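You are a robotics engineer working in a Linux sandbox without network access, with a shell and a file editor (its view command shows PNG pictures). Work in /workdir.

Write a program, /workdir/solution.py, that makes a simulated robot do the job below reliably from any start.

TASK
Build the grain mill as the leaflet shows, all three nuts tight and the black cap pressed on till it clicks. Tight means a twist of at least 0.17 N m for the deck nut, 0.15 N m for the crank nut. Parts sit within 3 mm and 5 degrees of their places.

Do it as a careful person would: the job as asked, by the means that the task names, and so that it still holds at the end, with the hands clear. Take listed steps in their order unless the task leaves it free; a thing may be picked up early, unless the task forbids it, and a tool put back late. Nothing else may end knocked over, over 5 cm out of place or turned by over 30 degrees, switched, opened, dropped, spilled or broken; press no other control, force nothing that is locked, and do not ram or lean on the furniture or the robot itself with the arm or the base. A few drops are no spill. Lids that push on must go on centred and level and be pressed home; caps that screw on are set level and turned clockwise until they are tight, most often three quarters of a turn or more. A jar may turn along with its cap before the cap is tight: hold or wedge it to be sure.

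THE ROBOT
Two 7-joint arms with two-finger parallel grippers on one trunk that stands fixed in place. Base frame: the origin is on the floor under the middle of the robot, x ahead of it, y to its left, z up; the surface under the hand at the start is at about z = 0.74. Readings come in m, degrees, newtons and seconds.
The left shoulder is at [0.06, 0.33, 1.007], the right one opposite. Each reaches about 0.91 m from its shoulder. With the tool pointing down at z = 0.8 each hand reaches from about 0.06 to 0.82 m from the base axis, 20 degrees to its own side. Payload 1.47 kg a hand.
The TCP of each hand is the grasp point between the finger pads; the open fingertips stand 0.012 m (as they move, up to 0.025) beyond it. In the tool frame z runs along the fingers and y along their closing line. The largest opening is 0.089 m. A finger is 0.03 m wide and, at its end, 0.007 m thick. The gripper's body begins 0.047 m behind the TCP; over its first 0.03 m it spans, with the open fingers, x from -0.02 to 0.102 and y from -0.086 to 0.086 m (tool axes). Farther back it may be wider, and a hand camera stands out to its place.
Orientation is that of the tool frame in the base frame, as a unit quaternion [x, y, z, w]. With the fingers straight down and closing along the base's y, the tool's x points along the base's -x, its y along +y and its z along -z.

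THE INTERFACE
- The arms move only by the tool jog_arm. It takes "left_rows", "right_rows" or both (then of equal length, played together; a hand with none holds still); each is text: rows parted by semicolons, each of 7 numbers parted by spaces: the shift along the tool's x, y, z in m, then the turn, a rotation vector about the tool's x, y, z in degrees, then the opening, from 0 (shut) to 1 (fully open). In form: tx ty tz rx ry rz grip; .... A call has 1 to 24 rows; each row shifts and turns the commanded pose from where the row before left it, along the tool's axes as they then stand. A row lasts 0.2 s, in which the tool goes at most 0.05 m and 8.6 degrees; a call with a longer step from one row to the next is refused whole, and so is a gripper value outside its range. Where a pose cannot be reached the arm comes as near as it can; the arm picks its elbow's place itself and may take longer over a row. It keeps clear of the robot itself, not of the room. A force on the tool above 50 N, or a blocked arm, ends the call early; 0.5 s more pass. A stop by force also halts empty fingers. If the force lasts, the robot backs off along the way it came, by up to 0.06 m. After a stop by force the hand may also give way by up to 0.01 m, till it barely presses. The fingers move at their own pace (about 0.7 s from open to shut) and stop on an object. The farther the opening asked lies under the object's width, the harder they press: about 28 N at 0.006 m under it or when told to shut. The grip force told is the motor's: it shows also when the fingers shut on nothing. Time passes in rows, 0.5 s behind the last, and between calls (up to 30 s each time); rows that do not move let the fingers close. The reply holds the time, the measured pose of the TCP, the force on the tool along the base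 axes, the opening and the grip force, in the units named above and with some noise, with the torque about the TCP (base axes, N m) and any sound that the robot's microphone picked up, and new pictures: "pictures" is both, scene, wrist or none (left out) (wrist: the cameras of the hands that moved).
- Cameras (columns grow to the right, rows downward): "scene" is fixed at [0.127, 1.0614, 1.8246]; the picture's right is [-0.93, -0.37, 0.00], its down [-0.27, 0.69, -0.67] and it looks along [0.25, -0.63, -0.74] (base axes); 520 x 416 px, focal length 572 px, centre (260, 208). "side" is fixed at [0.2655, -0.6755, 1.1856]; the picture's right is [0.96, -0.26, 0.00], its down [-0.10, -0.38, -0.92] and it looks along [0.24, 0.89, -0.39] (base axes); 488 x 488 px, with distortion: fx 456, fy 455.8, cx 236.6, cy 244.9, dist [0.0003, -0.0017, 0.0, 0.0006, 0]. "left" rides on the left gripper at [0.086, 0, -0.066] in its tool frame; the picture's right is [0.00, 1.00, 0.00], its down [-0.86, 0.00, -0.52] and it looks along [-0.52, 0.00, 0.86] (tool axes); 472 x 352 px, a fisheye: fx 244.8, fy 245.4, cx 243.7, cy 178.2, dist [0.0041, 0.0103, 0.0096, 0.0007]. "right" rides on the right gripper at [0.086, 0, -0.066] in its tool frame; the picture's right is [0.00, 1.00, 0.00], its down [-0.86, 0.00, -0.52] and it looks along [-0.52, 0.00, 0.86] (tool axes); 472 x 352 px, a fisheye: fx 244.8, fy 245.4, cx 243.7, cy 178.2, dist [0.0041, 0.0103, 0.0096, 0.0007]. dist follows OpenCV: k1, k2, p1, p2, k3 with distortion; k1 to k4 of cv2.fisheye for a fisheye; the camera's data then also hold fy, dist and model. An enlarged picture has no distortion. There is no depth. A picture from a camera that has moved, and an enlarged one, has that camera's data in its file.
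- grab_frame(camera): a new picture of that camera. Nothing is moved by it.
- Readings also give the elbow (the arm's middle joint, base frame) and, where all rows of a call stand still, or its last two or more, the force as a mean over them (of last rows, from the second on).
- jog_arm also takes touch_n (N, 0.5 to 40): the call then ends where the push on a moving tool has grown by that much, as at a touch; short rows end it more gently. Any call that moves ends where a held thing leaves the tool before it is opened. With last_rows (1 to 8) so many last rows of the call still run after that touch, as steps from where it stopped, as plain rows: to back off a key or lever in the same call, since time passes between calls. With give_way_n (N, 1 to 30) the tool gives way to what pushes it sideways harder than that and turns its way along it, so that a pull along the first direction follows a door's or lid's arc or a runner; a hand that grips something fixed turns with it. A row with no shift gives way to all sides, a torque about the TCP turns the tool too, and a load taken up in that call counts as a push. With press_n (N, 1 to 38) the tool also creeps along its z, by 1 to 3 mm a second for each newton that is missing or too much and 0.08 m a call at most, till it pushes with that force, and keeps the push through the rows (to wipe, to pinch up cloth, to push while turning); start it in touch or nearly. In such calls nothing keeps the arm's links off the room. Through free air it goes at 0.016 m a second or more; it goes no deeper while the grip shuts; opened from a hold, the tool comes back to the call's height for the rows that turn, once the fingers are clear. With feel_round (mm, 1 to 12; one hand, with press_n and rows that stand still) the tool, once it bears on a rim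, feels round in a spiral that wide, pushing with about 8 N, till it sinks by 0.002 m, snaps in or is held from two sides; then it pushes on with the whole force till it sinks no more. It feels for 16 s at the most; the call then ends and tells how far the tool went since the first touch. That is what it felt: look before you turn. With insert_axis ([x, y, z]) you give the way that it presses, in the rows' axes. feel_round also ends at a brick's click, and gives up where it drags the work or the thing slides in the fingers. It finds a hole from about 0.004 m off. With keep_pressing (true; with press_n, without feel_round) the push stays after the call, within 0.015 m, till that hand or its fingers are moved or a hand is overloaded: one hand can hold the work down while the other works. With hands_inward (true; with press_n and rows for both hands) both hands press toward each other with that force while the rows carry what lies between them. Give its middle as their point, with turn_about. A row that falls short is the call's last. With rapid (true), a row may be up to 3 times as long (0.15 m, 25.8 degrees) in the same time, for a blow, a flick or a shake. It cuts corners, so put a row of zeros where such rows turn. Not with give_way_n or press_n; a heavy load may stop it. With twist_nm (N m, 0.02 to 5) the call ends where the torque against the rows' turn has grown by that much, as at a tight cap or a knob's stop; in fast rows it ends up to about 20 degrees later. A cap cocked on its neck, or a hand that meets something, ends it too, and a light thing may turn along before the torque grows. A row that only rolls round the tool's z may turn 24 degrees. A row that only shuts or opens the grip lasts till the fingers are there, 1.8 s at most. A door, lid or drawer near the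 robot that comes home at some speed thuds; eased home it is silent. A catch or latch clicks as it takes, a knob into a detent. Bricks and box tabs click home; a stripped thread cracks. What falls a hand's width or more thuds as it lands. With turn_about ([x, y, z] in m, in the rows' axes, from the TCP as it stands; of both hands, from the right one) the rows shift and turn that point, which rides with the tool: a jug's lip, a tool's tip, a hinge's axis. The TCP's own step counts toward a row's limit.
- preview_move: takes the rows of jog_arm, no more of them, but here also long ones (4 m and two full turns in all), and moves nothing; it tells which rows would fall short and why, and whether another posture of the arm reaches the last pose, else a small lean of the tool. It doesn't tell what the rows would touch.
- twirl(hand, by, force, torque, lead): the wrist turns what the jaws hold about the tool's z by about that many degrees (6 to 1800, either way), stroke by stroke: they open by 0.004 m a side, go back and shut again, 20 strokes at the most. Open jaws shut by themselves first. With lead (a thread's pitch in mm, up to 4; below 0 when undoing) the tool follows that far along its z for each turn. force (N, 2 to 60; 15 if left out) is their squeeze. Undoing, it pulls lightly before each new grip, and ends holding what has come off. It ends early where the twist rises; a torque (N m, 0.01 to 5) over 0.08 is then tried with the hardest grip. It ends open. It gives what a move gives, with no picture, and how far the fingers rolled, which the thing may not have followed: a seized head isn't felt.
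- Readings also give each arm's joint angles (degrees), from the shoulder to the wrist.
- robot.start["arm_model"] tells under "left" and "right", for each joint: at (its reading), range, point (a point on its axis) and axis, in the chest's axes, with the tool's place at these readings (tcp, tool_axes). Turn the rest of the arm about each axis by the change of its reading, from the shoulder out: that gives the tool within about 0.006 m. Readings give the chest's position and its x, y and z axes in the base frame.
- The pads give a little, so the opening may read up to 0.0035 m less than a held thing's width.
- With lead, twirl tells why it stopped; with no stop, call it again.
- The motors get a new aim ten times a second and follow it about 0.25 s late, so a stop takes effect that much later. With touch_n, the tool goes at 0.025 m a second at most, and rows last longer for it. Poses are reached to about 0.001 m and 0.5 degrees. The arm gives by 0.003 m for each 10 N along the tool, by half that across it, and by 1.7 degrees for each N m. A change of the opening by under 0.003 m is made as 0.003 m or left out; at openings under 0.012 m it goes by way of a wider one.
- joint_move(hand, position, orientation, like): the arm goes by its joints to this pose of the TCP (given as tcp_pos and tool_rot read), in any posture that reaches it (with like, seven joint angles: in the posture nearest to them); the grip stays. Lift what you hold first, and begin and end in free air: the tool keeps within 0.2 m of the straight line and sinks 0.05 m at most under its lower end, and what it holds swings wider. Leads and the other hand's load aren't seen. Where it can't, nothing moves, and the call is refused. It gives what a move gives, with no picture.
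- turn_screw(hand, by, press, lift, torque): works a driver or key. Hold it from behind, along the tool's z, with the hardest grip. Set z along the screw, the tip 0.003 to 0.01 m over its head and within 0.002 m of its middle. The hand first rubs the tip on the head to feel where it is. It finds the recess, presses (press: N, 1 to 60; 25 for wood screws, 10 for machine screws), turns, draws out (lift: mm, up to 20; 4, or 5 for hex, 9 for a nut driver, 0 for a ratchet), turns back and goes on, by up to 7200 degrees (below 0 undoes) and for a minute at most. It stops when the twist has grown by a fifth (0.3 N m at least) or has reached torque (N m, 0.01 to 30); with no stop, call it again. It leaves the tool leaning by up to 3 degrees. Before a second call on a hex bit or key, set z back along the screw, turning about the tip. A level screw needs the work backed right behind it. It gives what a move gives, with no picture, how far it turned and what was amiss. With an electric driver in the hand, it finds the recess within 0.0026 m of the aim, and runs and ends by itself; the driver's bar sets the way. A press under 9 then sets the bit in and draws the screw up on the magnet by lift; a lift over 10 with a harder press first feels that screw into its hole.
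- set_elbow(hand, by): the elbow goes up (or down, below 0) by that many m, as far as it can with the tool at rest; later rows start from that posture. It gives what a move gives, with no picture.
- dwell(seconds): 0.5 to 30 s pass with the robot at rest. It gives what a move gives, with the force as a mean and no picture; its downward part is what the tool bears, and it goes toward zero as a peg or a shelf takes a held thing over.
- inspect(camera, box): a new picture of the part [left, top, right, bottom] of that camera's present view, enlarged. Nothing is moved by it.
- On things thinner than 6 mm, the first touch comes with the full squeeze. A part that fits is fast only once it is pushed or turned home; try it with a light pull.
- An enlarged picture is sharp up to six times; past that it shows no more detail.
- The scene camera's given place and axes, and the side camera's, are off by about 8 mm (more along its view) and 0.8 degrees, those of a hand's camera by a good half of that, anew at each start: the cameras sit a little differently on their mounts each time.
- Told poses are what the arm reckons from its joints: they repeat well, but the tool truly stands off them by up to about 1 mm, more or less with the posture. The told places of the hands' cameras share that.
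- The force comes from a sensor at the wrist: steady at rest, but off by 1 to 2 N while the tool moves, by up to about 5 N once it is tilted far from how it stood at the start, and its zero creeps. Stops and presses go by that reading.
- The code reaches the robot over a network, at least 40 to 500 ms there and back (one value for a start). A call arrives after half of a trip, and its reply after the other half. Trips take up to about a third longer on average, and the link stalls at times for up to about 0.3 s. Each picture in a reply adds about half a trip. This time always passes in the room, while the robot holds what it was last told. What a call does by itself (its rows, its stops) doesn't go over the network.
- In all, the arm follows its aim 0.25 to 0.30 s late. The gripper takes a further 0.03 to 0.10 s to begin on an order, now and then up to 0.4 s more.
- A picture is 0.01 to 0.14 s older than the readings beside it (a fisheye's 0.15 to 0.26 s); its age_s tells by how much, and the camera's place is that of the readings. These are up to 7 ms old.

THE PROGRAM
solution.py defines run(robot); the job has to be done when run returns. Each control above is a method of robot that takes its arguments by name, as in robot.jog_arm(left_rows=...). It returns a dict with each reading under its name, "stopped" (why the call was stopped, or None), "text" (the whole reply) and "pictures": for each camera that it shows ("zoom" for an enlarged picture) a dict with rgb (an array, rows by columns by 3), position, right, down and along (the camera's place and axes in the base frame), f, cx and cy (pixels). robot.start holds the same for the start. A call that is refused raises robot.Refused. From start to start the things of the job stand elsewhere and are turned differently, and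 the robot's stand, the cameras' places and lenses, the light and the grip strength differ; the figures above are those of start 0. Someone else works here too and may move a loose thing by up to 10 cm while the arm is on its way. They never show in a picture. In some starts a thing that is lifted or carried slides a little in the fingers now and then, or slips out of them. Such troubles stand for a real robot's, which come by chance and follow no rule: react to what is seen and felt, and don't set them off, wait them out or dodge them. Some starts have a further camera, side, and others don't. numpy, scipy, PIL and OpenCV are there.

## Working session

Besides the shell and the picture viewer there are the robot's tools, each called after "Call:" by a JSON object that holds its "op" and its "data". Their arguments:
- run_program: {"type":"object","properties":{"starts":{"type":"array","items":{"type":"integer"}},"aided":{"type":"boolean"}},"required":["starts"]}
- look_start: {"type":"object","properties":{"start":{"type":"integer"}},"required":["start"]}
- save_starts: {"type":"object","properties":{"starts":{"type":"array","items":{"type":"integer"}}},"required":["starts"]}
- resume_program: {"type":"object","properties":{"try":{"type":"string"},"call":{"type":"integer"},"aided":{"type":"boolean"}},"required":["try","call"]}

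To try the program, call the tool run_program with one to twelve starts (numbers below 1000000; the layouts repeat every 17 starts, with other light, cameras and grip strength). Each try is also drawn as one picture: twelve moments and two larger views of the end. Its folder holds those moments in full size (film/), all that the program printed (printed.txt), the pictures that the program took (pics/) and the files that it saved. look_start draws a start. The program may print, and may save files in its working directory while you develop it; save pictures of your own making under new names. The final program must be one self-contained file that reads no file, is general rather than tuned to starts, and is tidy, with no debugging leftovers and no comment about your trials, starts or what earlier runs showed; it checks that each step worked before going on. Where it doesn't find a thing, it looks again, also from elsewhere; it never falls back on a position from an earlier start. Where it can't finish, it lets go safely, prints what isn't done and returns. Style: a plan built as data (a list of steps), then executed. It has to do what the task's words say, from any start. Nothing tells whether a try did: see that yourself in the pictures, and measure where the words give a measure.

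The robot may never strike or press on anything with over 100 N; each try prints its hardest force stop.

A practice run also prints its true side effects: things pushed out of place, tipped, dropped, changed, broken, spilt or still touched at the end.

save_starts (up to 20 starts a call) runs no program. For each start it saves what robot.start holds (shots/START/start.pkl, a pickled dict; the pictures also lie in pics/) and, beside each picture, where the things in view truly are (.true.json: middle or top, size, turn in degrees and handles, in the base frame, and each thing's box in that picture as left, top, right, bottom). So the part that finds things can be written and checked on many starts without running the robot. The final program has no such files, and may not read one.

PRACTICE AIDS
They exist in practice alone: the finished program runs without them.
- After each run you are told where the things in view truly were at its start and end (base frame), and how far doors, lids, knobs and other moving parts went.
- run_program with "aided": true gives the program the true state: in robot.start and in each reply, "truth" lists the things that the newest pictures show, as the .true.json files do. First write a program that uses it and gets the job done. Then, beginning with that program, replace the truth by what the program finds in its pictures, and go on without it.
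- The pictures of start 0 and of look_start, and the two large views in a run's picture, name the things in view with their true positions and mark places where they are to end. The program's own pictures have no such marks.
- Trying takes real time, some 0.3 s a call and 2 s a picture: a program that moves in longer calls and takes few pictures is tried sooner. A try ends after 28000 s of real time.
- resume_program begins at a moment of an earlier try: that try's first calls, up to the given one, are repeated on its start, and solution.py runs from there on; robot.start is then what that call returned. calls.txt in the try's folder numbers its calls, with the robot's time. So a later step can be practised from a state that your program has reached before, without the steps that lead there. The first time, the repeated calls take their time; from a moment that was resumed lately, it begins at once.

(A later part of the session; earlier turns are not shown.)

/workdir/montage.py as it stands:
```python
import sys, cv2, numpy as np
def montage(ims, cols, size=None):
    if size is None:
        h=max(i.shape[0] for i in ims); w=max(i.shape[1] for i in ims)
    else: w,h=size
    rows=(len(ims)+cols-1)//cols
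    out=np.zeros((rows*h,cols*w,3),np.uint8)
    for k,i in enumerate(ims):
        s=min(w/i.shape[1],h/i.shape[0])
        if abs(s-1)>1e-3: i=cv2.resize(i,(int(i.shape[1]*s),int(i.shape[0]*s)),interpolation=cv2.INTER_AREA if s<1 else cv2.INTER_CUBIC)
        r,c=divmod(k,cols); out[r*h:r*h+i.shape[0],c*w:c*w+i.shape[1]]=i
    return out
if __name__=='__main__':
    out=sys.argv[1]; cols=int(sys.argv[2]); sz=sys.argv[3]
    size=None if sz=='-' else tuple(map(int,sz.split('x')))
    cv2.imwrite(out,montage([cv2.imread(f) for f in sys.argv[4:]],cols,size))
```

```bash
cd /workdir && wc -l src/*.py && cat free.py && cat x_data.py && cat t_free.py t_case.py
```

```text
   254 src/a_geometry.py
   113 src/b_parts.py
   250 src/c_vision.py
   197 src/d_find.py
   245 src/e_arm.py
   158 src/f_plan.py
   288 src/g_bench.py
   599 src/h_work.py
   232 src/i_finish.py
    48 src/j_run.py
  2384 total
CELLS = 56
def paint_volume(places, pitch, views, masks, bodies):
    """For each place, how well the views agree that it shows the paint; below 0 where something else is."""
    painted = []
    for view, mask in zip(views, masks):
        pixels = view.project(places)
        x, y = np.clip(np.round(pixels).astype(int), 0, view.size - 1).T
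        wide = cv2.dilate(mask.astype(np.uint8), np.ones((int(1.5 * pitch / view.scale(places.mean(0))) + 1,) * 2))
        painted.append(np.where(view.shows(pixels), wide[y, x], 0.3))
    for view, share in zip(views, painted):
        test = np.flatnonzero((share == 0) & (np.sum(painted, 0) >= 1))
        share[test[hidden(places[test], view.pose[:3, 3], bodies)]] = 0.8
    volume = np.mean(painted, 0) ** 2
    for shape, pose in bodies:
        volume[shape.distance(apply(inverse(pose), places), 1) < -pitch] = -1
    return np.where(places[:, 2] < TABLE - pitch, -1, volume)

def fit_freely(shape, point, views, masks, bodies):
    rng = np.random.default_rng(0)
    pitch = 2 * (shape.radius + 35) / CELLS
    corner = point - pitch * CELLS / 2
    places = corner + pitch * (np.indices((CELLS,) * 3).reshape(3, -1).T + 0.5)
    volume = paint_volume(places, pitch, views, masks, bodies)
    pick = rng.permutation(len(shape.crease_points))[:120]
    points, tangents = shape.crease_points[pick] - shape.middle, shape.crease_tangents[pick]
    outward = shape.outward(shape.crease_points[pick])
    cube = volume.reshape((CELLS,) * 3)
    def rate(turns, middles, blur, count, slack):
        grid = gaussian_filter(cube, blur) - 0.5 * np.maximum(gaussian_filter(cube, 4), 0)
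        R = turns.as_matrix().transpose(0, 2, 1)
        placed = points[:count] @ R + middles[:, None]
        index = np.clip((placed - corner) / pitch, 0, CELLS - 1).astype(int)
        score = grid[index[..., 0], index[..., 1], index[..., 2]].mean(1) - np.maximum(norm(middles - point) - 30, 0) / 50
        for view in views:
            pixels = view.project(placed)
            along = view.project(placed + tangents[:count] @ R) - pixels
            direction = np.round(np.arctan2(along[..., 0], -along[..., 1]) / np.pi * 8).astype(int) % 8
            x, y = np.moveaxis(np.clip(np.round(pixels).astype(int), 0, view.size - 1), -1, 0)
            facing = np.sum((outward[:count] @ R) * unit(view.pose[:3, 3] - middles)[:, None], -1) > -0.3
            score += (view.edge_maps(slack)[direction, y, x] * facing).sum(1) / (facing.sum(1) + 1) * 2 / len(views)
        return score
    n = 40000
    turns = Rotation.random(n, rng)
    weights = np.maximum(volume, 0) ** 4 * np.exp(-(norm(places - point) / 30) ** 2) + 1e-12
    middles = places[rng.choice(len(places), n, p=weights / weights.sum())] + rng.normal(size=(n, 3)) * max(shape.distance(shape.middle[None], 30)[0], 0)
    scores = rate(turns, middles, 1.2, 40, 10)
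    def climb(turns, middles, scores, rounds):
        for keep, spread, blur, edges in rounds:
            best = np.argsort(-scores)[:keep]; keep = len(best)
            parents = np.repeat(best, 12)
            size = spread * np.tile(np.linspace(0, 1, 12), keep)[:, None]
            turns = Rotation.from_rotvec(size * rng.normal(size=(len(parents), 3)), degrees=True) * turns[parents]
            middles = middles[parents] + np.radians(size) * shape.radius * 0.5 * rng.normal(size=(len(parents), 3))
            scores = rate(turns, middles, blur, 60 if spread > 6 else 120, edges)
            best = np.arange(keep) * 12 + scores.reshape(keep, 12).argmax(1)
            turns, middles, scores = turns[best], middles[best], scores[best]
        return turns, middles, scores
    turns, middles, scores = climb(turns, middles, scores, [(800, 18, 1.0, 10)] * 3 + [(400, 10, 0.8, 8)] * 4 + [(200, 6, 0.6, 5)] * 4)
    top = np.argsort(-scores)[:4]; group = Rotation.create_group('O')
    turns = Rotation.concatenate([turns] + [turns[int(i)] * group for i in top for _ in range(2)])
    middles = np.vstack([middles, np.repeat(middles[top], 48, 0)])
    scores = np.concatenate([scores, np.full(192, 9)])
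    turns, middles, scores = climb(turns, middles, scores, [(400, 10, 0.8, 8)] * 4 + [(200, 6, 0.6, 5)] * 3 + [(100, 3, 0.6, 3)] * 5)
    poses = []
    for i in np.argsort(-scores):
        pose = frame(middles[i], turns[int(i)].as_rotvec(degrees=True)) @ frame(-shape.middle)
        if all(np.mean(np.abs(shape.distance(apply(inverse(other) @ pose, points + shape.middle)))) > 0.02 * shape.radius for other in poses):
            poses.append(pose)
    found = []
    for pose in poses[:16]:
        for widths in ((5, 4, 3), (2, 1.5, 1)):
            prior, fits = belief((5, 5, 5, 8, 8, 8)), []
            for view in views:
                fits.append(fit_edges(shape, pose, view, prior, bodies, widths))
                pose, prior = fits[-1].pose, prior + fits[-1].information
        support = np.average([fit_edges(shape, pose, view, prior, bodies, (1,)).support for view in views], weights=[fit.length + 1 for fit in fits])
        found.append((pose, support))
    return sorted(found, key=lambda entry: -entry[1])

NAMES = {'plain panel': 'plain back panel', 'notched panel': 'notched side panel', 'drawer': 'meal drawer', 'bridge': 'spindle bridge', 'spindle': 'square spindle', 'gap ring': 'gap ring',
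         'cone burr': 'cone burr', 'sleeve': 'bearing sleeve', 'deck': 'mill deck', 'ring burr': 'ring burr', 'hopper': 'copper hopper', 'crank': 'mill crank', 'crank grip': 'crank grip', 'deck nut': 'deck nut'}
def pack(v): return dict(rgb=v.rgb, tool=v.tool, pose=v.pose, opening=v.opening, f=v.focal, cx=v.centre[0] + .5, cy=v.centre[1] + .5)
def round_views(bench, arm, point, radius):
    out = []
    for turn in (-110, 0, 110):
        def cost(choice):
            off_turn, lean, distance = choice
            tool = arm.pose_to_see(point, arm.azimuth(frame(point)) + turn + off_turn, lean, distance, 3)
            return arm.strain(tool) + abs(off_turn) / 40 + abs(lean) / 15 + distance / 100, tool
        options = sorted(map(cost, itertools.product((-30, -15, 0, 15, 30), (-20, -10, 0, 10, 20, 30, 40), (290, 350))), key=lambda e: e[0])
        tool = next((t for c, t in options if np.isfinite(c) and bench.gap(arm, t, 89, 29) >= 28), None)
        if tool is None: continue
        bench.travel(arm, tool, 89)
        out.append([pack(arm.picture(point + r * np.vstack([np.eye(3), -np.eye(3)]))) for r in ((radius + 35, 130) if turn == 0 else (radius + 35,))])
    return out
def extra(bench, robot):
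    rng = np.random.default_rng(int(1e4 * abs(sum(robot.start['left_tcp_pos'])))); cases = []
    kinds = [k for k in rng.permutation(list(NAMES)) if k != 'notched panel'][:7]
    for kind in kinds:
        try:
            bench.clear_hands()
            if not bench.stock(kind): continue
            thing = bench.stock(kind)[0]
            others = [t for t in bench.loose if t is not thing and t.kind not in ('rack', 'stand', 'spindle', *HOLDERS) and t.pose[0, 3] < 700 and norm(t.middle[:2] - thing.middle[:2]) > 80 and t.origin is None]
            on = bench.mill['base'] if rng.random() < 0.4 else others[rng.integers(len(others))]
            a = rng.uniform(0, 6.28); r = rng.uniform(30, 75) if on.kind == 'base' else rng.uniform(.3, .8) * (on.shape.radius + thing.shape.radius * .6)
            xy = on.middle[:2] + r * np.array([np.cos(a), np.sin(a)]); top = TABLE + (135 if on.kind == 'base' else rng.uniform(85, 130))
            seats = [frame((*xy, top), (0, 0, t)) for t in rng.permutation(np.arange(0, 360, 45))[:4]]
            choice = bench.fetch(thing, seats); arm = choice.arm
            bench.travel(arm, seats[choice.seat] @ inverse(arm.in_hand))
            thing.pose = arm.pose @ arm.in_hand; arm.held = None; arm.jaws(arm.held_width + 12); bench.lose(thing); arm.move(raised(arm.aim, 60))
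            arm = bench.nearer_arm(xy); over = bench.overview(arm, xy)
            T = robot.last.get('truth') or robot.grab_frame(camera=arm.side)['truth']
            t = min((t for t in T if t['name'] == NAMES[kind]), key=lambda t: norm(1000 * np.array(t['centre'][:2]) - xy))
            point = 1000 * np.array(t['centre']); log('CASE', kind, 'on', on.kind, xy, point, t['tilt'])
            lead = over.on_level(over.project(point), TABLE + 25)
            views = round_views(bench, arm, (lead + point) / 2 + rng.normal(0, 4, 3), thing.shape.radius)
            cases.append(dict(kind=kind, drop=thing.pose, truth=t, all=T, over=pack(over), views=views, bodies=[(x.kind, x.pose) for x in (*bench.loose, *bench.mill.values())], walls=[(s.low, s.high, p) for s, p in bench.walls], side=arm.side))
            pickle.dump(cases, open('cases.pkl', 'wb'))
            thing.pose = frame(point - thing.shape.middle); thing.kind = 'gone ' + kind; SHAPES[thing.kind] = SHAPES[kind]; bench.loose.append(thing)
        except (Trouble, ValueError, IndexError) as e: log('SKIP', kind, e)
    bench.clear_hands()
import sys; ARGS=sys.argv[1:]; __name__='x'
exec(open('/workdir/t_case.py').read())
from scipy.ndimage import gaussian_filter
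TABLE_BODY = Shape([Box((250, 1100), 900, (TABLE - 50, TABLE))], pitch=500), np.eye(4)
if 'free.py' in ARGS: exec(open('free.py').read()); ARGS.remove('free.py')
def test(i):
    c=CASES[i]; views=[unpack(v[0]) for v in c['views']]; over=unpack(c['over']); t0=time.time(); kind=c['kind']; shape=SHAPES[kind]
    true=1000*np.array(c['truth']['centre']); rng=np.random.default_rng(i)
    point=(over.on_level(over.project(true),TABLE+25)+true)/2+rng.normal(0,4,3)
    bodies=bodies_of(c); masks=[paint_masks(v,over)[LOOKS[kind][0]] for v in views]
    found=fit_freely(shape,point,views,masks,bodies)
    pose,score=found[0]
    err=lambda p: norm(apply(p,shape.middle)-true)
    sym=kind in ('gap ring','deck nut','sleeve','crank grip','deck','plain panel')
    terr=lambda p: min(abs(tilt(p)-c['truth']['tilt']), abs(180-tilt(p)-c['truth']['tilt']) if sym else 999)
    ok=err(pose)<4 and terr(pose)<5
    rank=next((k for k,(p,s) in enumerate(found) if err(p)<4 and terr(p)<5),None)
    wrong=next((s for p,s in found if not(err(p)<8 and terr(p)<12)),0)
    ims=[]
    for v in views:
        im=np.clip(255*(v.rgb[:,:,::-1]/255.)**.7,0,255).astype(np.uint8).copy(); pts,_,_=visible_edges(shape,pose,v,bodies,500)
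        for p in v.project(apply(pose,pts)): cv2.circle(im,tuple(np.round(p).astype(int)),2,(0,255,255),-1)
        im=im[::-1,::-1].copy(); cv2.putText(im,'%d %.2f'%(i,score),(5,40),0,1.3,(0,0,255),3); ims.append(im)
    return i,ok,'%d %s err %.1f tilt %.0f/%d score %.2f wrong %.2f rank %s %.0fs'%(i,kind,err(pose),tilt(pose),c['truth']['tilt'],score,wrong,rank,time.time()-t0),ims,pose,score,wrong
import multiprocessing as mp
idx=[int(a) for a in ARGS] or range(len(CASES))
import __main__; __main__.test=test; test.__module__='__main__'
with mp.get_context('fork').Pool(2) as p: R=p.map(test,idx,1)
for r in R:
    if not r[1] or ARGS: print(r[2])
print(sum(r[1] for r in R),'of',len(R),'good scores',np.sort([round(r[5],2) for r in R if r[1]])[:12],'wrong',np.sort([round(r[6],2) for r in R])[-12:])
pickle.dump({r[0]:(r[1],r[4],r[5]) for r in R},open('/tmp/free%s.pkl'%('_some' if ARGS else ''),'wb'))
bad=[im for r in R if not r[1] for im in r[3]][:36]
if bad: cv2.imwrite('v/m.png',montage(bad,6,(280,280)))
import sys, glob, pickle, time, re
exec(''.join(open(f).read() for f in sorted(glob.glob('src/[a-y]_*.py'))))
from montage import montage
def unpack(d):
    v = View(d, d['tool'], inverse(d['tool']) @ d['pose'], d['opening']); return v
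CASES = []
for f in sorted(glob.glob('runs/058_start*/cases.pkl'), key=lambda f: int(re.search(r'start(\d+)', f)[1])):
    for c in pickle.load(open(f, 'rb')): c['run'] = re.search(r'start(\d+)', f)[1]; CASES.append(c)
def bodies_of(c): return [(SHAPES[k.replace('gone ', '')], p) for k, p in c['bodies'] if not k.startswith('gone')]
if __name__ == '__main__':
    ims = []
    for i, c in enumerate(CASES):
        im = (c['views'][0][0] if c['views'] else c['over'])['rgb'][::-1, ::-1, ::-1].copy(); cv2.putText(im, '%d %s t%d' % (i, c['kind'], c['truth']['tilt']), (5, 40), 0, 1.3, (0, 0, 255), 3); ims.append(im)
    cv2.imwrite('v/m.png', montage(ims, 10, (190, 190))); print(len(ims), [len(c['views']) for c in CASES])
```

```bash
cd /workdir && cat src/d_find.py src/g_bench.py
```

```text
# ----------------------------------------------------------------------------
# Finding things on the table
# ----------------------------------------------------------------------------

TABLE = 740.0

# Brightness, redness and blueness as log ratios to the table's: means, then spreads.
PAINTS = {
    'table': ((-0.1, 0.0, 0.0), (0.3, 0.02, 0.022)),
    'light wood': ((-0.45, 0.31, -0.19), (0.35, 0.04, 0.04)),
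    'dark wood': ((-1.05, 0.35, -0.09), (0.35, 0.06, 0.07)),
    'green': ((-0.75, -0.13, 0.04), (0.25, 0.045, 0.04)),
    'steel': ((-0.1, 0.1, 0.14), (0.4, 0.035, 0.04)),
    'iron': ((-0.7, 0.05, 0.13), (0.3, 0.04, 0.06)),
    'black': ((-1.3, 0.06, 0.14), (0.3, 0.06, 0.07)),
    'brass': ((-0.35, 0.26, -0.58), (0.5, 0.1, 0.14)),
    'copper': ((-1.1, 0.8, -0.47), (0.4, 0.16, 0.16)),
    'red': ((-0.9, 0.8, 0.05), (0.3, 0.2, 0.06)),
}

# Each thing's paint, and the least turn about its axis that leaves its look the same (0: round).
LOOKS = {
    'base': ('green', 360),
    'full rack': ('light wood', 180), 'rack with two': ('light wood', 180), 'rack with one': ('light wood', 360),
    'plain panel': ('light wood', 180), 'notched panel': ('light wood', 180), 'drawer': ('dark wood', 360),
    'bridge': ('steel', 180), 'stand': ('dark wood', 0), 'spindle': ('steel', 90), 'gap ring': ('red', 0),
    'cone burr': ('iron', 90), 'deck': ('light wood', 180), 'ring burr': ('iron', 0), 'deck nut': ('brass', 0),
    'hopper': ('copper', 180), 'sleeve': ('brass', 0), 'crank': ('green', 360), 'crank nut': ('steel', 0),
    'crank grip': ('dark wood', 0), 'cap': ('black', 0),
}

HOLDERS = {'plain panel': 'rack', 'notched panel': 'rack', 'spindle': 'stand'}
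STOCK = {kind: 2 if kind == 'deck nut' else 1 for kind in LOOKS
         if kind not in ('base', 'rack with two', 'rack with one', *HOLDERS)}
MADE_OF = {name: [('rack', (0, 0, 0))] + [('notched panel' if y else 'plain panel', (0, y, 6)) for y in slots]
           for name, slots in RACK_LOADS.items()}
MADE_OF['stand'] = [('stand', (0, 0, 0)), ('spindle', (0, 0, 5))]

# Spreads of shift and turn for a thing that stands flat on the table, one that lies on something, and one in a holder.
STANDING, PROPPED = (8, 8, 0.5, 0.1, 0.1, 6), (8, 8, 8, 6, 6, 5)
LARGE = 45      # from this radius on, one picture tells whether a thing lies flat
IN_HOLDER = {'rack': (8, 8, 0.6, 3, 0.2, 3), 'stand': (4, 4, 0.5, 2, 2, 8)}


def tints_of(view):
    logs = np.log(cv2.GaussianBlur(view.rgb.astype(np.float32), (0, 0), 0.9) + 8)
    return np.stack([logs[..., 1], logs[..., 0] - logs[..., 1], logs[..., 2] - logs[..., 1]], -1)


def paint_masks(view, overview=None):
    """For each paint, which pixels may show it. For a close view, the table's tint is taken from an overview."""
    some = tints_of(overview or view)[::4, ::4].reshape(-1, 3)
    green = some[(some[:, 1] < -0.03) & (some[:, 2] < 0.05) & (some[:, 0] > np.percentile(some[:, 0], 30))]
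    tints = tints_of(view) - np.median(green if len(green) else some, 0)
    off = {name: norm((tints - np.float32(mean)) / np.float32(spread)) for name, (mean, spread) in PAINTS.items()}
    return {name: (far < 3.2) & (far <= off['table']) for name, far in off.items()}


def blobs(mask, least, most):
    """The pixels of each patch of the mask whose area lies between these."""
    mask = cv2.morphologyEx(mask.astype(np.uint8), cv2.MORPH_OPEN, np.ones((2, 2), np.uint8))
    count, labels, stats, _ = cv2.connectedComponentsWithStats(cv2.morphologyEx(mask, cv2.MORPH_CLOSE, np.ones((3, 3))))
    return [np.argwhere(labels == i)[:, ::-1] for i in range(1, count) if least <= stats[i, cv2.CC_STAT_AREA] <= most]


def square_headings(view, blob):
    """The two headings, short of a quarter turn, along or across which most of a patch's edges run."""
    near = np.zeros(view.size[::-1], np.uint8)
    near[blob[:, 1], blob[:, 0]] = 1
    rows, columns = np.nonzero(cv2.dilate(near, np.ones((5, 5))))
    gx, gy = (slope[rows, columns] for slope in view.slopes)
    xx, xy, yy = np.sum(gx * gx, 1), np.sum(gx * gy, 1), np.sum(gy * gy, 1)
    across = 0.5 * np.arctan2(2 * xy, xx - yy)
    pixels = np.stack([columns, rows], 1)
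    run = view.on_level(pixels + np.stack([-np.sin(across), np.cos(across)], 1), TABLE) - view.on_level(pixels, TABLE)
    votes = np.bincount(np.round(np.degrees(np.arctan2(run[:, 1], run[:, 0]))).astype(int) % 90, np.sqrt(xx + yy), 90)
    votes = sum(np.roll(votes, step) * (3 - abs(step)) for step in range(-2, 3))
    first = int(np.argmax(votes))
    return first, int(np.argmax(votes * (np.abs(wrap(np.arange(90) - first, 90)) > 8)))


def match(shape, pose, view, bodies=()):
    """How well the shape's edges lie on the picture's (0 to 1)."""
    return best_shift(shape, pose, view, np.zeros((1, 3)), 1, bodies)[1]


def patch_of(view, pixels):
    """The convex patch round these pixels, as a mask."""
    hull = cv2.convexHull(np.round(pixels).astype(np.int32))
    return cv2.fillConvexPoly(np.zeros(view.size[::-1], np.uint8), hull, 1)


def bare_share(patch, masks):
    """How much of a band round the patch is bare table."""
    band = cv2.dilate(patch, np.ones((11, 11))) > cv2.dilate(patch, np.ones((5, 5)))
    return masks['table'][band].mean() if band.any() else 0.0


@dataclass
class Sighting:
    kind: str
    pose: np.ndarray
    spread: tuple
    score: float


def resting(shape, tipped=0.0, side=0.0):
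    """The pose in which the shape rests on the level z = 0 with its middle over the origin, after it has been turned
    about its axis by the side and then tipped."""
    pose = spin(y=tipped) @ spin(z=side) @ frame(-shape.middle)
    return raised(pose, -apply(pose, shape.crease_points)[:, 2].min())


def sightings(kind, view, masks, tipped=0.0, side=0.0, dropped=False):
    """Each place where the view seems to show this kind of thing on the table, tipped in this way. The deck, and
    anything large that was dropped, may be propped up by something under it."""
    shape, (paint, period) = SHAPES[kind], LOOKS[kind]
    rest = resting(shape, tipped, side)
    scale = view.scale(view.on_level(view.centre, TABLE))
    extent = np.ptp(apply(rest, shape.sparse), axis=0) / scale
    footprint = extent[0] * extent[1]
    slack = 1 + int(shape.radius / scale > 30) + int(shape.radius / scale > 70)
    spreads = [PROPPED] if kind == 'deck' else [STANDING, PROPPED] if dropped and shape.radius > LARGE else [STANDING]

    def rated(pose, spread):
        pose = fit_edges(shape, pose, view, belief(spread), widths=(slack + 1,) * 2 * slack + (1.5, 1, 1)).pose
        outline = view.project(apply(pose, shape.sparse))
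        patch = patch_of(view, outline)
        painted = masks[paint][patch > 0].mean() if patch.any() else 0.0
        score = match(shape, pose, view) * math.sqrt(painted * view.shows(outline).mean()) * bare_share(patch, masks)
        return Sighting(kind, pose, spread, score * (1 if spread is spreads[0] else 0.9))

    quarters, more_turns = (range(0, 360, 90), list(range(0, 360, 12))) if tipped % 180 else (range(0, period, 90), [])
    found, shifts = [], grid(5 + 0.4 * shape.radius, slack * scale)
    for blob in blobs(masks[paint], 0.15 * footprint, 2.5 * footprint + extent[0] * extent[2]):
        x, y, _ = view.on_level(blob.mean(0), TABLE + apply(rest, shape.middle)[2])
        if not view.shows(blob.mean(0), 0.4 * shape.radius / scale) or bare_share(patch_of(view, blob), masks) < 0.15:
            continue
        turns = [first + quarter for first in square_headings(view, blob) for quarter in quarters] + more_turns
        tries = [best_shift(shape, frame((x, y, TABLE), (0, 0, turn)) @ rest, view, shifts, slack)
                 for turn in turns or [0]]
        tries.sort(key=lambda entry: -entry[1])
        found += [rated(pose, spread) for pose, score in tries[:4] if score > 0.35 for spread in spreads]
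    return found


def masks_without(view, bodies):
    """The paint masks as if these bodies were bare table."""
    known = np.zeros(view.size[::-1], bool)
    for shape, pose in bodies:
        known |= cv2.dilate(patch_of(view, view.project(apply(pose, shape.sparse))), np.ones((3, 3))) > 0
    return {paint: mask | known if paint == 'table' else mask & ~known for paint, mask in paint_masks(view).items()}


def best_together(seen, wanted, worth):
    """Settles look-alikes: one sighting a spot, of the kinds wanted, with the most worth in all.

    The sightings have to be sorted, the best first."""
    spots = {}
    for sighting in seen:
        middle = apply(sighting.pose, SHAPES[sighting.kind].middle)[:2]
        spot = next((spot for spot in spots if norm(middle - spot) < 12), tuple(middle))
        spots.setdefault(spot, {}).setdefault(sighting.kind, sighting)
    table = [[spot.get(kind) for spot in spots.values()] for kind, count in wanted.items() for _ in range(count)]
    gains = [[worth(entry) ** 2 if entry else 0 for entry in row] for row in table]
    pairs = zip(*linear_sum_assignment(gains, maximize=True))
    return [table[row][column] for row, column in pairs if table[row][column]]


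def above_table(shape, pose):
    """The pose, raised if the shape would reach into the table."""
    return raised(pose, max(TABLE - apply(pose, shape.sparse)[:, 2].min(), 0))


def overlap(one, other):
    """Whether two things, given as (shape, pose), cannot both be there."""
    def depth(body, intruder):
        points = apply(inverse(body[1]) @ intruder[1], intruder[0].sparse)
        return -min(solid.distance(points).min() for solid in body[0].solids)

    gap = norm((apply(one[1], one[0].middle) - apply(other[1], other[0].middle))[:2])
    return gap < 10 or max(depth(one, other), depth(other, one)) > 2.5


def leaflets(view, masks):
    """A slab, as (shape, pose), for each leaflet in view. They lean back from a foot that faces the robot."""
    scale = view.scale(view.on_level(view.centre, TABLE))
    within_reach = view.on_level(np.indices(view.size).T, TABLE)[..., 0] < 920
    slabs = []
    for blob in blobs(masks['steel'] & within_reach, 4000 / scale ** 2, np.inf):
        x, y, _ = view.on_level(blob, TABLE).T
        foot = np.percentile(x, 0.5)
        sides = np.percentile(y[x < foot + 25], (0.5, 99.5)) + (-10, 10)
        slabs.append((Shape([Box((0, 60), sides, (0, 290))], pitch=12), frame((foot, 0, TABLE), (0, 25, 0))))
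    return slabs


# ----------------------------------------------------------------------------
# What is where, and the ways between
# ----------------------------------------------------------------------------

TABLE_BODY = Shape([Box((250, 1100), 900, (TABLE - 50, TABLE))], pitch=500), np.eye(4)
SWING_HEIGHT = TABLE + 300
FOREARM_RADIUS = 70.0
TABLE_SPOTS = [(480, 490), (730, 490), (730, 200), (480, 200), (480, -380), (730, -380), (730, -90), (480, -90)]


@dataclass(eq=False)
class Thing:
    kind: str
    pose: np.ndarray
    spread: tuple = STANDING                        # how far it may stand off that pose
    origin: np.ndarray = None                       # where it was taken up
    bad_holds: list = field(default_factory=list)   # poses of the tool, in its frame, in which taking it went wrong

    @property
    def shape(self):
        return SHAPES[self.kind]

    @property
    def body(self):
        return self.shape, self.pose

    @property
    def middle(self):
        return apply(self.pose, self.shape.middle)

    @property
    def fallen(self):
        return tilt(self.pose) > 45

    @property
    def righting(self):
        """The way in which it lies, if it has fallen."""
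        return max(RIGHTINGS[self.kind], key=lambda righting: righting.lying(self.shape)[2, :3] @ self.pose[2, :3])

    @property
    def alike(self):
        """The poses that are the same to look at, but offer other grips."""
        if tilt(self.pose) > 170:
            return [self.pose @ spin(z=turn) for turn in range(0, 360, 90 if self.kind == 'cone burr' else 45)]
        if self.fallen and self.righting.either_end:
            upward = self.pose[:3, :3] @ self.righting.lying(self.shape)[2, :3]
            return [self.pose, turned(self.pose, self.middle, 180 * upward)]
        return [self.pose]

    @property
    def grips(self):
        return [self.righting, self.righting.carrying(self.shape)] if self.fallen else GRIPS[self.kind]


def standing(pose):
    return frame((*pose[:2, 3], TABLE), (0, 0, heading(pose)))


class Bench:
    """The things on the table, the mill as far as it is built, and the two arms."""

    def __init__(self, robot):
        self.arms = [Arm(robot, side) for side in ('left', 'right')]
        self.loose, self.mill, self.walls = [], {}, []
        self.lost = {}          # for each kind, a thing that has gone out of sight
        self.phantoms = []      # things as they were thought to be, when a close look did not find them

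    def bodies(self, but=None):
        return [thing.body for thing in (*self.loose, *self.mill.values()) if thing is not but]

    def mill_bodies(self):
        return [part.body for part in self.mill.values()]

    def obstacles(self, but=None):
        return self.bodies(but) + self.walls

    def stock(self, kind):
        """The loose things of this kind, the nearest first."""
        return sorted((thing for thing in self.loose if thing.kind == kind), key=lambda thing: thing.pose[0, 3])

    # Ways

    def forearm_gap(self, arm, tools):
        points = arm.posture(tools)[2]
        return np.min([shape.distance(apply(inverse(pose), points), FOREARM_RADIUS + 30)
                       for shape, pose in self.obstacles() + [TABLE_BODY]], (0, 1)) - FOREARM_RADIUS

    def gap(self, arm, tool, opening, reach=12.0):
        """The least gap between the forearm and hand, with what it holds, and all else."""
        bodies, other = hand_bodies(tool, opening) + arm.load(tool), self.other(arm)
        others = self.obstacles() + hand_bodies(other.pose, other.opening) + [TABLE_BODY]
        return min(self.forearm_gap(arm, tool), *(clearance(body, others, reach) for body in bodies))

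    def travel(self, arm, target, opening=None):
        """Goes up as far as needed, across, and down to the target. Jaws that are to narrow do so first."""
        opening = arm.opening if opening is None else opening
        arm.aim = start = arm.pose
        room = 22 if arm.held else 15

        def gap(pose):
            return self.gap(arm, pose, opening, room + 1)

        ends = [(pose[:3, 3], gap(pose) - 1) for pose in (start, target)]
        tight = min(3, *(least for _, least in ends))
        if ends[1][1] < -4:
            raise Trouble('no room for the hand')

        def wanted(pose):
            return min(room, *(least + 0.2 * norm((pose[:3, 3] - place)[:2]) for place, least in ends))

        for height in np.arange(max(start[2, 3], target[2, 3]), TABLE + 500, 25):
            corners = [raised(pose, height - pose[2, 3]) for pose in (start, target)]
            across = [arm.within_reach(pose) for pose in corners[:1] + arm.sweep(*corners)]
            up, down = arm.line(start, across[0], step=30), arm.line(across[-1], target, step=30)
            if all(gap(pose) >= wanted(pose) for pose in across) and all(gap(pose) >= tight for pose in up + down):
                break
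        else:
            raise Trouble('no free way for the hand')
        poses = [start] * (opening < arm.opening) + arm.route(*up, *across[1:], *down, target)
        reason = arm.follow(poses, [opening] * len(poses))
        if reason:
            raise (OutOfReach if 'out of reach' in reason else Trouble)(f'the arm was stopped on its way: {reason}')

    def swing(self, arm, target):
        """Goes by the joints, high over everything, to above the target. That brings the elbow back up."""
        def high(pose):
            return arm.within_reach(raised(pose, max(SWING_HEIGHT - pose[2, 3], 0)))

        for way_up in (arm.pose, plumb(arm.pose), arm.stretched(plumb(arm.pose))):
            if arm.pose[2, 3] < SWING_HEIGHT - 10:
                with contextlib.suppress(OutOfReach):
                    self.travel(arm, high(way_up))
        if arm.pose[2, 3] < SWING_HEIGHT - 100:
            raise Trouble('the hand cannot rise')
        arm.unwind(arm.stretched(high(target)))

    def park(self, arm):
        if norm(arm.pose[:3, 3] - arm.parking[:3, 3]) > 5:
            self.swing(arm, arm.parking)

    def withdraw(self):
        for arm in self.arms:
            self.park(arm)

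    def take_turn(self, arm):
        """Gets the other arm out of this one's way."""
        self.park(self.other(arm))

    def get_ready(self, arm, target):
        """Gets the other arm out of the way, and this one into a plain posture for the target."""
        self.take_turn(arm)
        if arm.joints[1] < 0 or arm.joints[5] < 0 or not -15 < arm.joints[2] < 60:
            self.swing(arm, target)

    def head_for(self, arm, target, opening=None):
        self.get_ready(arm, target)
        self.travel(arm, target, opening)

    def other(self, arm):
        return self.arms[self.arms[0] is arm]

    def nearer_arm(self, point):
        return self.arms[int(point[1] < 0)]

    # The first look round

    def overview(self, arm, spot, distance=450.0):
        """A picture of the table round this spot, from high above."""
        point = np.array([*spot, TABLE])
        far = norm((point - arm.shoulder)[:2]) > 560
        self.head_for(arm, arm.within_reach(arm.pose_to_see(point, 0, 30 if far else 15, distance, 14)), arm.widest)
        across = (arm.pose @ arm.mount)[:3, :2].T
        return arm.picture(point + 0.445 * distance * np.vstack([across, -across]))

    def survey(self):
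        """Looks the table over, finds the base, calibrates both hand cameras on it and finds the parts."""
        views, self.mill = [], {}
        self.withdraw()
        for spot in TABLE_SPOTS:
            arm = self.nearer_arm(spot)
            views.append((arm, self.overview(arm, spot)))
        masks = [paint_masks(view) for _, view in views]
        self.walls = [slab for (_, view), mask in zip(views, masks) for slab in leaflets(view, mask)]
        seen = [sighting for (_, view), mask in zip(views, masks) for sighting in sightings('base', view, mask)]
        if not seen:
            raise Trouble('the base is nowhere to be seen')
        self.mill['base'] = Thing('base', standing(max(seen, key=lambda sighting: sighting.score).pose))
        for arm in reversed(self.arms):
            self.calibrate(arm)
        for arm, view in views:
            view.pose = view.tool @ arm.mount
        self.adopt([sighting for (_, view), mask in zip(views, masks) for kind in STOCK
                    for sighting in sightings(kind, view, mask)], STOCK)

    def calibrate(self, arm):
        """Views the base from four sides, to learn how the camera sits and which way round the base stands."""
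        self.take_turn(arm)
        base = self.mill['base']
        views, fits = [], {quarter: [] for quarter in FOURFOLD}
        for turn, lean in ((-100, 0), (-45, 25), (45, 25), (100, 0)):
            def cost(choice):
                off_turn, off_lean, above = choice
                bearing = arm.azimuth(base.pose) + turn + off_turn
                tool = arm.pose_to_see(base.middle, bearing, lean + off_lean, 280, above)
                return arm.strain(tool) + abs(off_turn) / 40 + abs(off_lean) / 15 + abs(above - 8) / 20 \
                    + 10 * (tool[2, 3] < TABLE + 195), tool
            choices = itertools.product((-30, -15, 0, 15, 30), (-20, -10, 0, 10, 20, 30), (0, 8, 16))
            self.travel(arm, min(map(cost, choices), key=lambda entry: entry[0])[1])
            view = arm.picture(apply(base.pose, 1.1 * base.shape.corners))
            pose, score = best_shift(*base.body, view, grid(25, 1.2), 3)
            if score > 0.4:
                views.append(view)
                for quarter, found in fits.items():
                    found.append(fit_edges(base.shape, pose @ spin(z=quarter), view, belief([10, 10, 10, 2, 2, 3]),
                                           widths=(6, 5, 4, 3, 2, 1.5, 1, 1)))
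        if len(views) < 3:
            raise Trouble('the base is not where it was seen')
        quarter = max(fits, key=lambda quarter: sum(fit.support for fit in fits[quarter]))
        error, pose = solve_mount(views, fits[quarter], base.pose @ spin(z=quarter))
        arm.mount, base.pose = arm.mount @ error, standing(pose)

    def lose(self, thing):
        self.loose = [other for other in self.loose if other is not thing]
        self.lost[thing.kind] = thing

    def search(self, kind):
        """Looks for a thing of this kind: where it was last, and then all over the table. One that has not been taken
        out of its rack or stand is sought together with that."""
        last = self.lost.get(kind, self.mill['base'])
        sought, seen = kind, []
        if kind in HOLDERS and last.origin is None:
            sought = HOLDERS[kind]
            self.loose = [thing for thing in self.loose if HOLDERS.get(thing.kind, thing.kind) != sought]
        if sought == 'rack':
            sought = list(RACK_LOADS)[sum(part.kind in HOLDERS for part in self.mill.values())]

        def credible(view):
            return [sighting for masks in (paint_masks(view), masks_without(view, self.bodies()))
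                    for fall in [(0, 0)] + FALLS.get(sought, [])
                    for sighting in sightings(sought, view, masks, *fall, dropped=last.origin is not None)
                    if self.credible(sighting)]

        for spot in [last.middle[:2]] + sorted(TABLE_SPOTS, key=lambda spot: norm(spot - last.middle[:2])):
            arm = self.nearer_arm(spot)
            here = credible(self.overview(arm, spot))
            if here:                        # an enlarged picture tells better how it lies
                best = Thing(sought, max(here, key=self.worth).pose)
                around = (best.shape.radius + 25) * np.vstack([np.eye(3), -np.eye(3)])
                seen += credible(arm.picture(best.middle + around)) or here
            if any(self.worth(sighting) > 0.2 for sighting in seen):
                break
        known = self.stock(kind)
        self.adopt(seen, {sought: 1})
        found = [thing for thing in self.stock(kind) if thing not in known]
        if not found:
            self.phantoms = []
            raise Trouble(f'the {kind} is nowhere to be seen')
        for thing in found:
            thing.origin = last.origin
        self.lost.pop(kind, None)

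    def has_room(self, sighting):
        return not any(overlap((SHAPES[sighting.kind], sighting.pose), other) for other in self.bodies())

    def credible(self, sighting):
        return self.worth(sighting) > 0 and self.has_room(sighting) and not any(
            thing.kind == sighting.kind and norm(thing.pose[:3, 3] - sighting.pose[:3, 3]) < 4
            and abs(tilt(thing.pose) - tilt(sighting.pose)) < 45 for thing in self.phantoms)

    def worth(self, sighting):
        """Above 0 for a sighting that is worth a closer look. Those far from the base count for less."""
        away = norm(sighting.pose[:2, 3] - self.mill['base'].pose[:2, 3])
        return sighting.score * math.exp(-(max(away - 400, 0) / 250) ** 2) - 0.3

    def adopt(self, seen, wanted):
        """Takes the best sightings as things, so many of each kind as wanted."""
        wanted = dict(wanted)
        seen = sorted((sighting for sighting in seen if self.worth(sighting) > 0), key=self.worth, reverse=True)
        for sighting in sorted(best_together(seen, wanted, self.worth), key=self.worth, reverse=True) + seen:
            if wanted.get(sighting.kind) and self.has_room(sighting):
                wanted[sighting.kind] -= 1
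                if sighting.kind in MADE_OF:
                    self.loose += [Thing(kind, sighting.pose @ frame(at), IN_HOLDER[HOLDERS.get(kind, kind)])
                                   for kind, at in MADE_OF[sighting.kind]]
                else:
                    self.loose.append(Thing(sighting.kind, sighting.pose, sighting.spread))
```

```bash
cd /workdir && cat src/f_plan.py src/j_run.py
```

```text
# ----------------------------------------------------------------------------
# The plan
# ----------------------------------------------------------------------------

ALL_ROUND = tuple(range(0, 360, 15))
ENDWISE = (0, 180)
CROSSWISE = (90, 270)
FOURFOLD = ENDWISE + CROSSWISE


@dataclass(frozen=True)
class Grip:
    """A way to hold a part."""
    width: float
    low: float                  # height of the pads' lowest corner
    bearings: tuple = ALL_ROUND
    at: tuple = (0, 0)
    broad: bool = False         # the pads lie on faces, and not along a line
    spare: float = 12.0         # opening beyond the width on the way in
    leans: tuple = (0, 10, 20, 30, 40, 50)
    cost: float = 0.0
    rest: np.ndarray = field(default_factory=frame)     # the part's pose in the frame that these measures hold for

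    def tool(self, bearing, lean):
        """The tool's pose in the part's frame."""
        tip = finger_reach(self.width)
        touch = (0, 0, tip - 10) if self.broad else (-14 * math.sqrt(min(lean / 40, 1)), 0, tip)
        tool = tool_pose((0, 0, 0), bearing, lean)
        x, y, _ = apply(tool, touch)
        lowest = apply(tool, (-PAD_HALF_WIDTH, 0, tip))[2]
        return inverse(self.rest) @ moved(tool, (self.at[0] - x, self.at[1] - y, self.low - lowest))


@dataclass(frozen=True)
class Righting:
    """A way in which a part lies after a fall, and how to hold it so that leaning the hand stands it up again."""
    tipped: float               # the angle of its axis as it lies
    width: float
    spot: tuple                 # where it is gripped
    touch: tuple                # where that spot comes on the pads: along the tool's x, and back from the tips
    take_lean: float
    put_lean: float = 60.0
    side: float = 0.0           # how it is turned about its axis
    either_end: bool = False    # its two ends are alike
    bearings, leans, spare, cost = (0,), (0,), 12.0, 0.0

    def tool(self, bearing, lean):
        """The tool's pose in the part's frame."""
        along, back = self.touch
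        return tool_pose(self.spot, bearing - self.side, self.tipped + self.take_lean + lean) \
            @ shift(x=-along, z=back - finger_reach(self.width))

    @property
    def drop(self):
        """How far above the table it may be let go."""
        return 12 if self.tipped > 135 else 0

    def lying(self, shape):
        return resting(shape, self.tipped, self.side)

    def let_go(self, shape):
        """The part's pose when it is let go; it drops the rest of the way by itself."""
        return resting(shape, self.tipped + self.take_lean - self.put_lean, self.side)

    def carrying(self, shape):
        """A grip on the same spot, to move the part as it lies."""
        x, y, z = apply(self.lying(shape), self.spot)
        bearings = ALL_ROUND if self.tipped == 180 else ENDWISE
        return Grip(self.width, max(z - 7, 1), bearings, (x, y), cost=2, rest=self.lying(shape))


RIGHTINGS = {
    'plain panel': [Righting(90, 85.6, (0, 0, 52), (13, 2), -25, 65, side=90, either_end=True)],
    'notched panel': [Righting(90, 85.6, (0, 0, 52), (13, 2), -25, 65, side=90)],
    'drawer': [Righting(90, 7.7, (0, -37.15, 52), (0, 8), -30, side=side) for side in ENDWISE]
              + [Righting(156.6, 72, (0, 5, 10), (8, 5), -30, side=270)],
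    'bridge': [Righting(90, 22, (0, 0, 17), (-13, 5), 0, side=90)],
    'spindle': [Righting(92.7, 7.8, (0, 0, 82), (12, 2.5), -25)],
    'gap ring': [Righting(90, 21, (0, 0, 3.5), (-11, 5), 0, either_end=True)],
    'cone burr': [Righting(107, 30, (0, 0, 8), (-8, 5), -10), Righting(180, 34, (0, 0, 2), (4, 7), -25)],
    'ring burr': [Righting(73, 58, (0, 0, 22.5), (-4, 6), -13), Righting(180, 47.8, (0, 0, 7), (8, 5), -30)],
    'deck nut': [Righting(90, 22.4, (0, 0, 6), (-11, 5), 0, either_end=True)],
    'hopper': [Righting(180, 40, (0, 0, 4), (12, 2), -30)],
    'sleeve': [Righting(90, 17.9, (0, 0, 34), (8, 4), -30, either_end=True)],
    'crank': [Righting(96, 6.9, (72.3, 0, 34), (13, 2.5), -30, side=side) for side in CROSSWISE]
             + [Righting(153.5, 11.7, (32, 0, 5), (8, 4), -30, side=180)],
    'crank nut': [Righting(90, 25.4, (0, 0, 5.5), (-11, 5), 0, either_end=True)],
    'crank grip': [Righting(90, 25, (0, 0, 18), (0, 4), -28, either_end=True)],
    'cap': [Righting(90, 16, (0, 0, 5.5), (-11, 5), 0), Righting(180, 16, (0, 0, 5), (4, 3), -20)],
}
HOPPER_TIPPED = 53.3            # on its side it is too wide to grip, so it is pushed back onto its foot
FALLS = {kind: [(way.tipped, way.side) for way in ways] for kind, ways in RIGHTINGS.items()}
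FALLS['hopper'].append((HOPPER_TIPPED, 0))

PANEL_GRIPS = [Grip(7.8, 50, ENDWISE, broad=True), Grip(85.6, 58, CROSSWISE, broad=True, cost=1.5)]

GRIPS = {
    'plain panel': PANEL_GRIPS,
    'notched panel': PANEL_GRIPS,
    'drawer': [Grip(7.7, 45, ENDWISE, (0, -37.15), broad=True), Grip(73, 52, CROSSWISE, (0, -37.15), cost=2)],
    'bridge': [Grip(22, 2, ENDWISE, broad=True), Grip(22, 12.5, cost=1)],
    'spindle': [Grip(7.8, 75, FOURFOLD, broad=True, spare=20)],
    'gap ring': [Grip(21, 1)],
    'cone burr': [Grip(25.6, 11.7, FOURFOLD, spare=18, leans=(0,))],
    'deck': [Grip(39, 1, ENDWISE, (0, 40.5 * s), spare=10) for s in (-1, 1)]
            + [Grip(39, 1, CROSSWISE, (40.5 * s, 0), spare=10) for s in (-1, 1)],
    'ring burr': [Grip(58, 19)],
    'deck nut': [Grip(22.4, 2.5)],
    'hopper': [Grip(27, 32, (340, 0, 20, 160, 180, 200))],
    'sleeve': [Grip(17.9, 34)],
    'crank': [Grip(11.7, 1.5, ENDWISE, (32, 0), broad=True), Grip(6.9, 20, at=(72.3, 0), broad=True, cost=1)],
    'crank nut': [Grip(25.4, 2.5)],
    'crank grip': [Grip(25, 8)],
    'cap': [Grip(16, 2)],
}


@dataclass(frozen=True)
class Step:
    """A part comes down onto its guide, to its place in the guide's frame."""
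    name: str
    kind: str
    guide: str
    place: tuple
    turns: tuple = ALL_ROUND    # the headings, against the guide's, that are as good as each other
    slide: float = 0.0          # how far above its place it may be let go, to slide home in its guide
    through: tuple = ()         # a part whose middle it has to pass as well, and from what height on down
    hook: float = 0.0           # the height at which its tabs meet the notches
    nudge: float = 0.0          # how far it is pushed along the guide's x, to take up its play
    push: float = 5.0           # N, at which lowering stops
    wiggle: float = 0.6         # how far it is turned to and fro if it does not go in
    short: float = 0.0          # how far above its place it is let go, to be screwed or pressed home
    twist: float = 0.0          # N m, for a nut
    finish: str = ''


STEPS = [
    Step('back panel', 'plain panel', 'base', (0, 48, 18.5), ENDWISE, slide=50),
    Step('left panel', 'notched panel', 'base', (-48, 0, 18.5), CROSSWISE, slide=50, nudge=-2),
    Step('right panel', 'notched panel', 'base', (48, 0, 18.5), CROSSWISE, slide=50, nudge=2),
    Step('drawer', 'drawer', 'base', (0, -14.2, 18), (0,), slide=30),
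    Step('bridge', 'bridge', 'base', (0, 0, 53), ENDWISE, slide=15, hook=35.4, push=3),
    Step('spindle', 'spindle', 'bridge', (0, 0, 3), FOURFOLD),
    Step('gap ring', 'gap ring', 'spindle', (0, 0, 21), slide=45),
    Step('cone burr', 'cone burr', 'spindle', (0, 0, 28), FOURFOLD, slide=35, wiggle=5),
    Step('deck', 'deck', 'base', (0, 0, 93), ENDWISE, slide=16),
    Step('ring burr', 'ring burr', 'deck', (0, 0, -6), slide=10),
    Step('front deck nut', 'deck nut', 'deck', (-48, -48, 12), short=6.4, twist=0.17, finish='tighten_deck_nut'),
    Step('back deck nut', 'deck nut', 'deck', (48, 48, 12), short=6.4, twist=0.17, finish='tighten_deck_nut'),
    Step('hopper', 'hopper', 'ring burr', (0, 0, 20), ENDWISE),
    Step('sleeve', 'sleeve', 'spindle', (0, 0, 49), slide=20, through=('hopper', 51)),
    Step('crank', 'crank', 'spindle', (0, 0, 99), FOURFOLD, wiggle=5),
    Step('crank nut', 'crank nut', 'spindle', (0, 0, 111), short=6.4, twist=0.15, finish='tighten_crank_nut'),
    Step('crank grip', 'crank grip', 'crank', (72.3, 0, 12)),
    Step('cap', 'cap', 'crank', (72.3, 0, 42), push=3, short=4, finish='press_cap'),
]


# ----------------------------------------------------------------------------
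# The whole job
# ----------------------------------------------------------------------------

TRIES = 7


@dataclass(frozen=True)
class Task:
    name: str
    action: Callable
    steps: tuple = ()


def steps_named(name):
    return tuple(step for step in STEPS if step.name == name)


PLAN = [
    Task('find the parts', Builder.survey),
    Task('move the parts that the mill would shut in', Builder.bring_forward),
    *(Task(f'fit the {step.name}', Builder.fit, (step,)) for step in STEPS),
    Task('point the crank as on the leaflet', Builder.point_crank, steps_named('crank nut')),
    Task('point the hopper as on the leaflet', Builder.point_hopper, steps_named('hopper')),
]
WITHDRAW = Task('take the hands clear', Builder.withdraw)


def carry_out(builder, task):
    """Does the task, starting afresh with empty hands after each trouble. Returns whether it is done."""
    for _ in range(TRIES):
        try:
            builder.clear_hands()
            task.action(builder, *task.steps)
            return True
        except (Trouble, np.linalg.LinAlgError) as trouble:
            print(f'{task.name}: {trouble}')
    return False


def run(robot):
    builder = Builder(robot)
    undone = list(itertools.dropwhile(lambda task: carry_out(builder, task), PLAN))
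    if not carry_out(builder, WITHDRAW):
        undone.append(WITHDRAW)
    print('Not done: ' + '; '.join(task.name for task in undone) if undone else 'The mill is built.')
```

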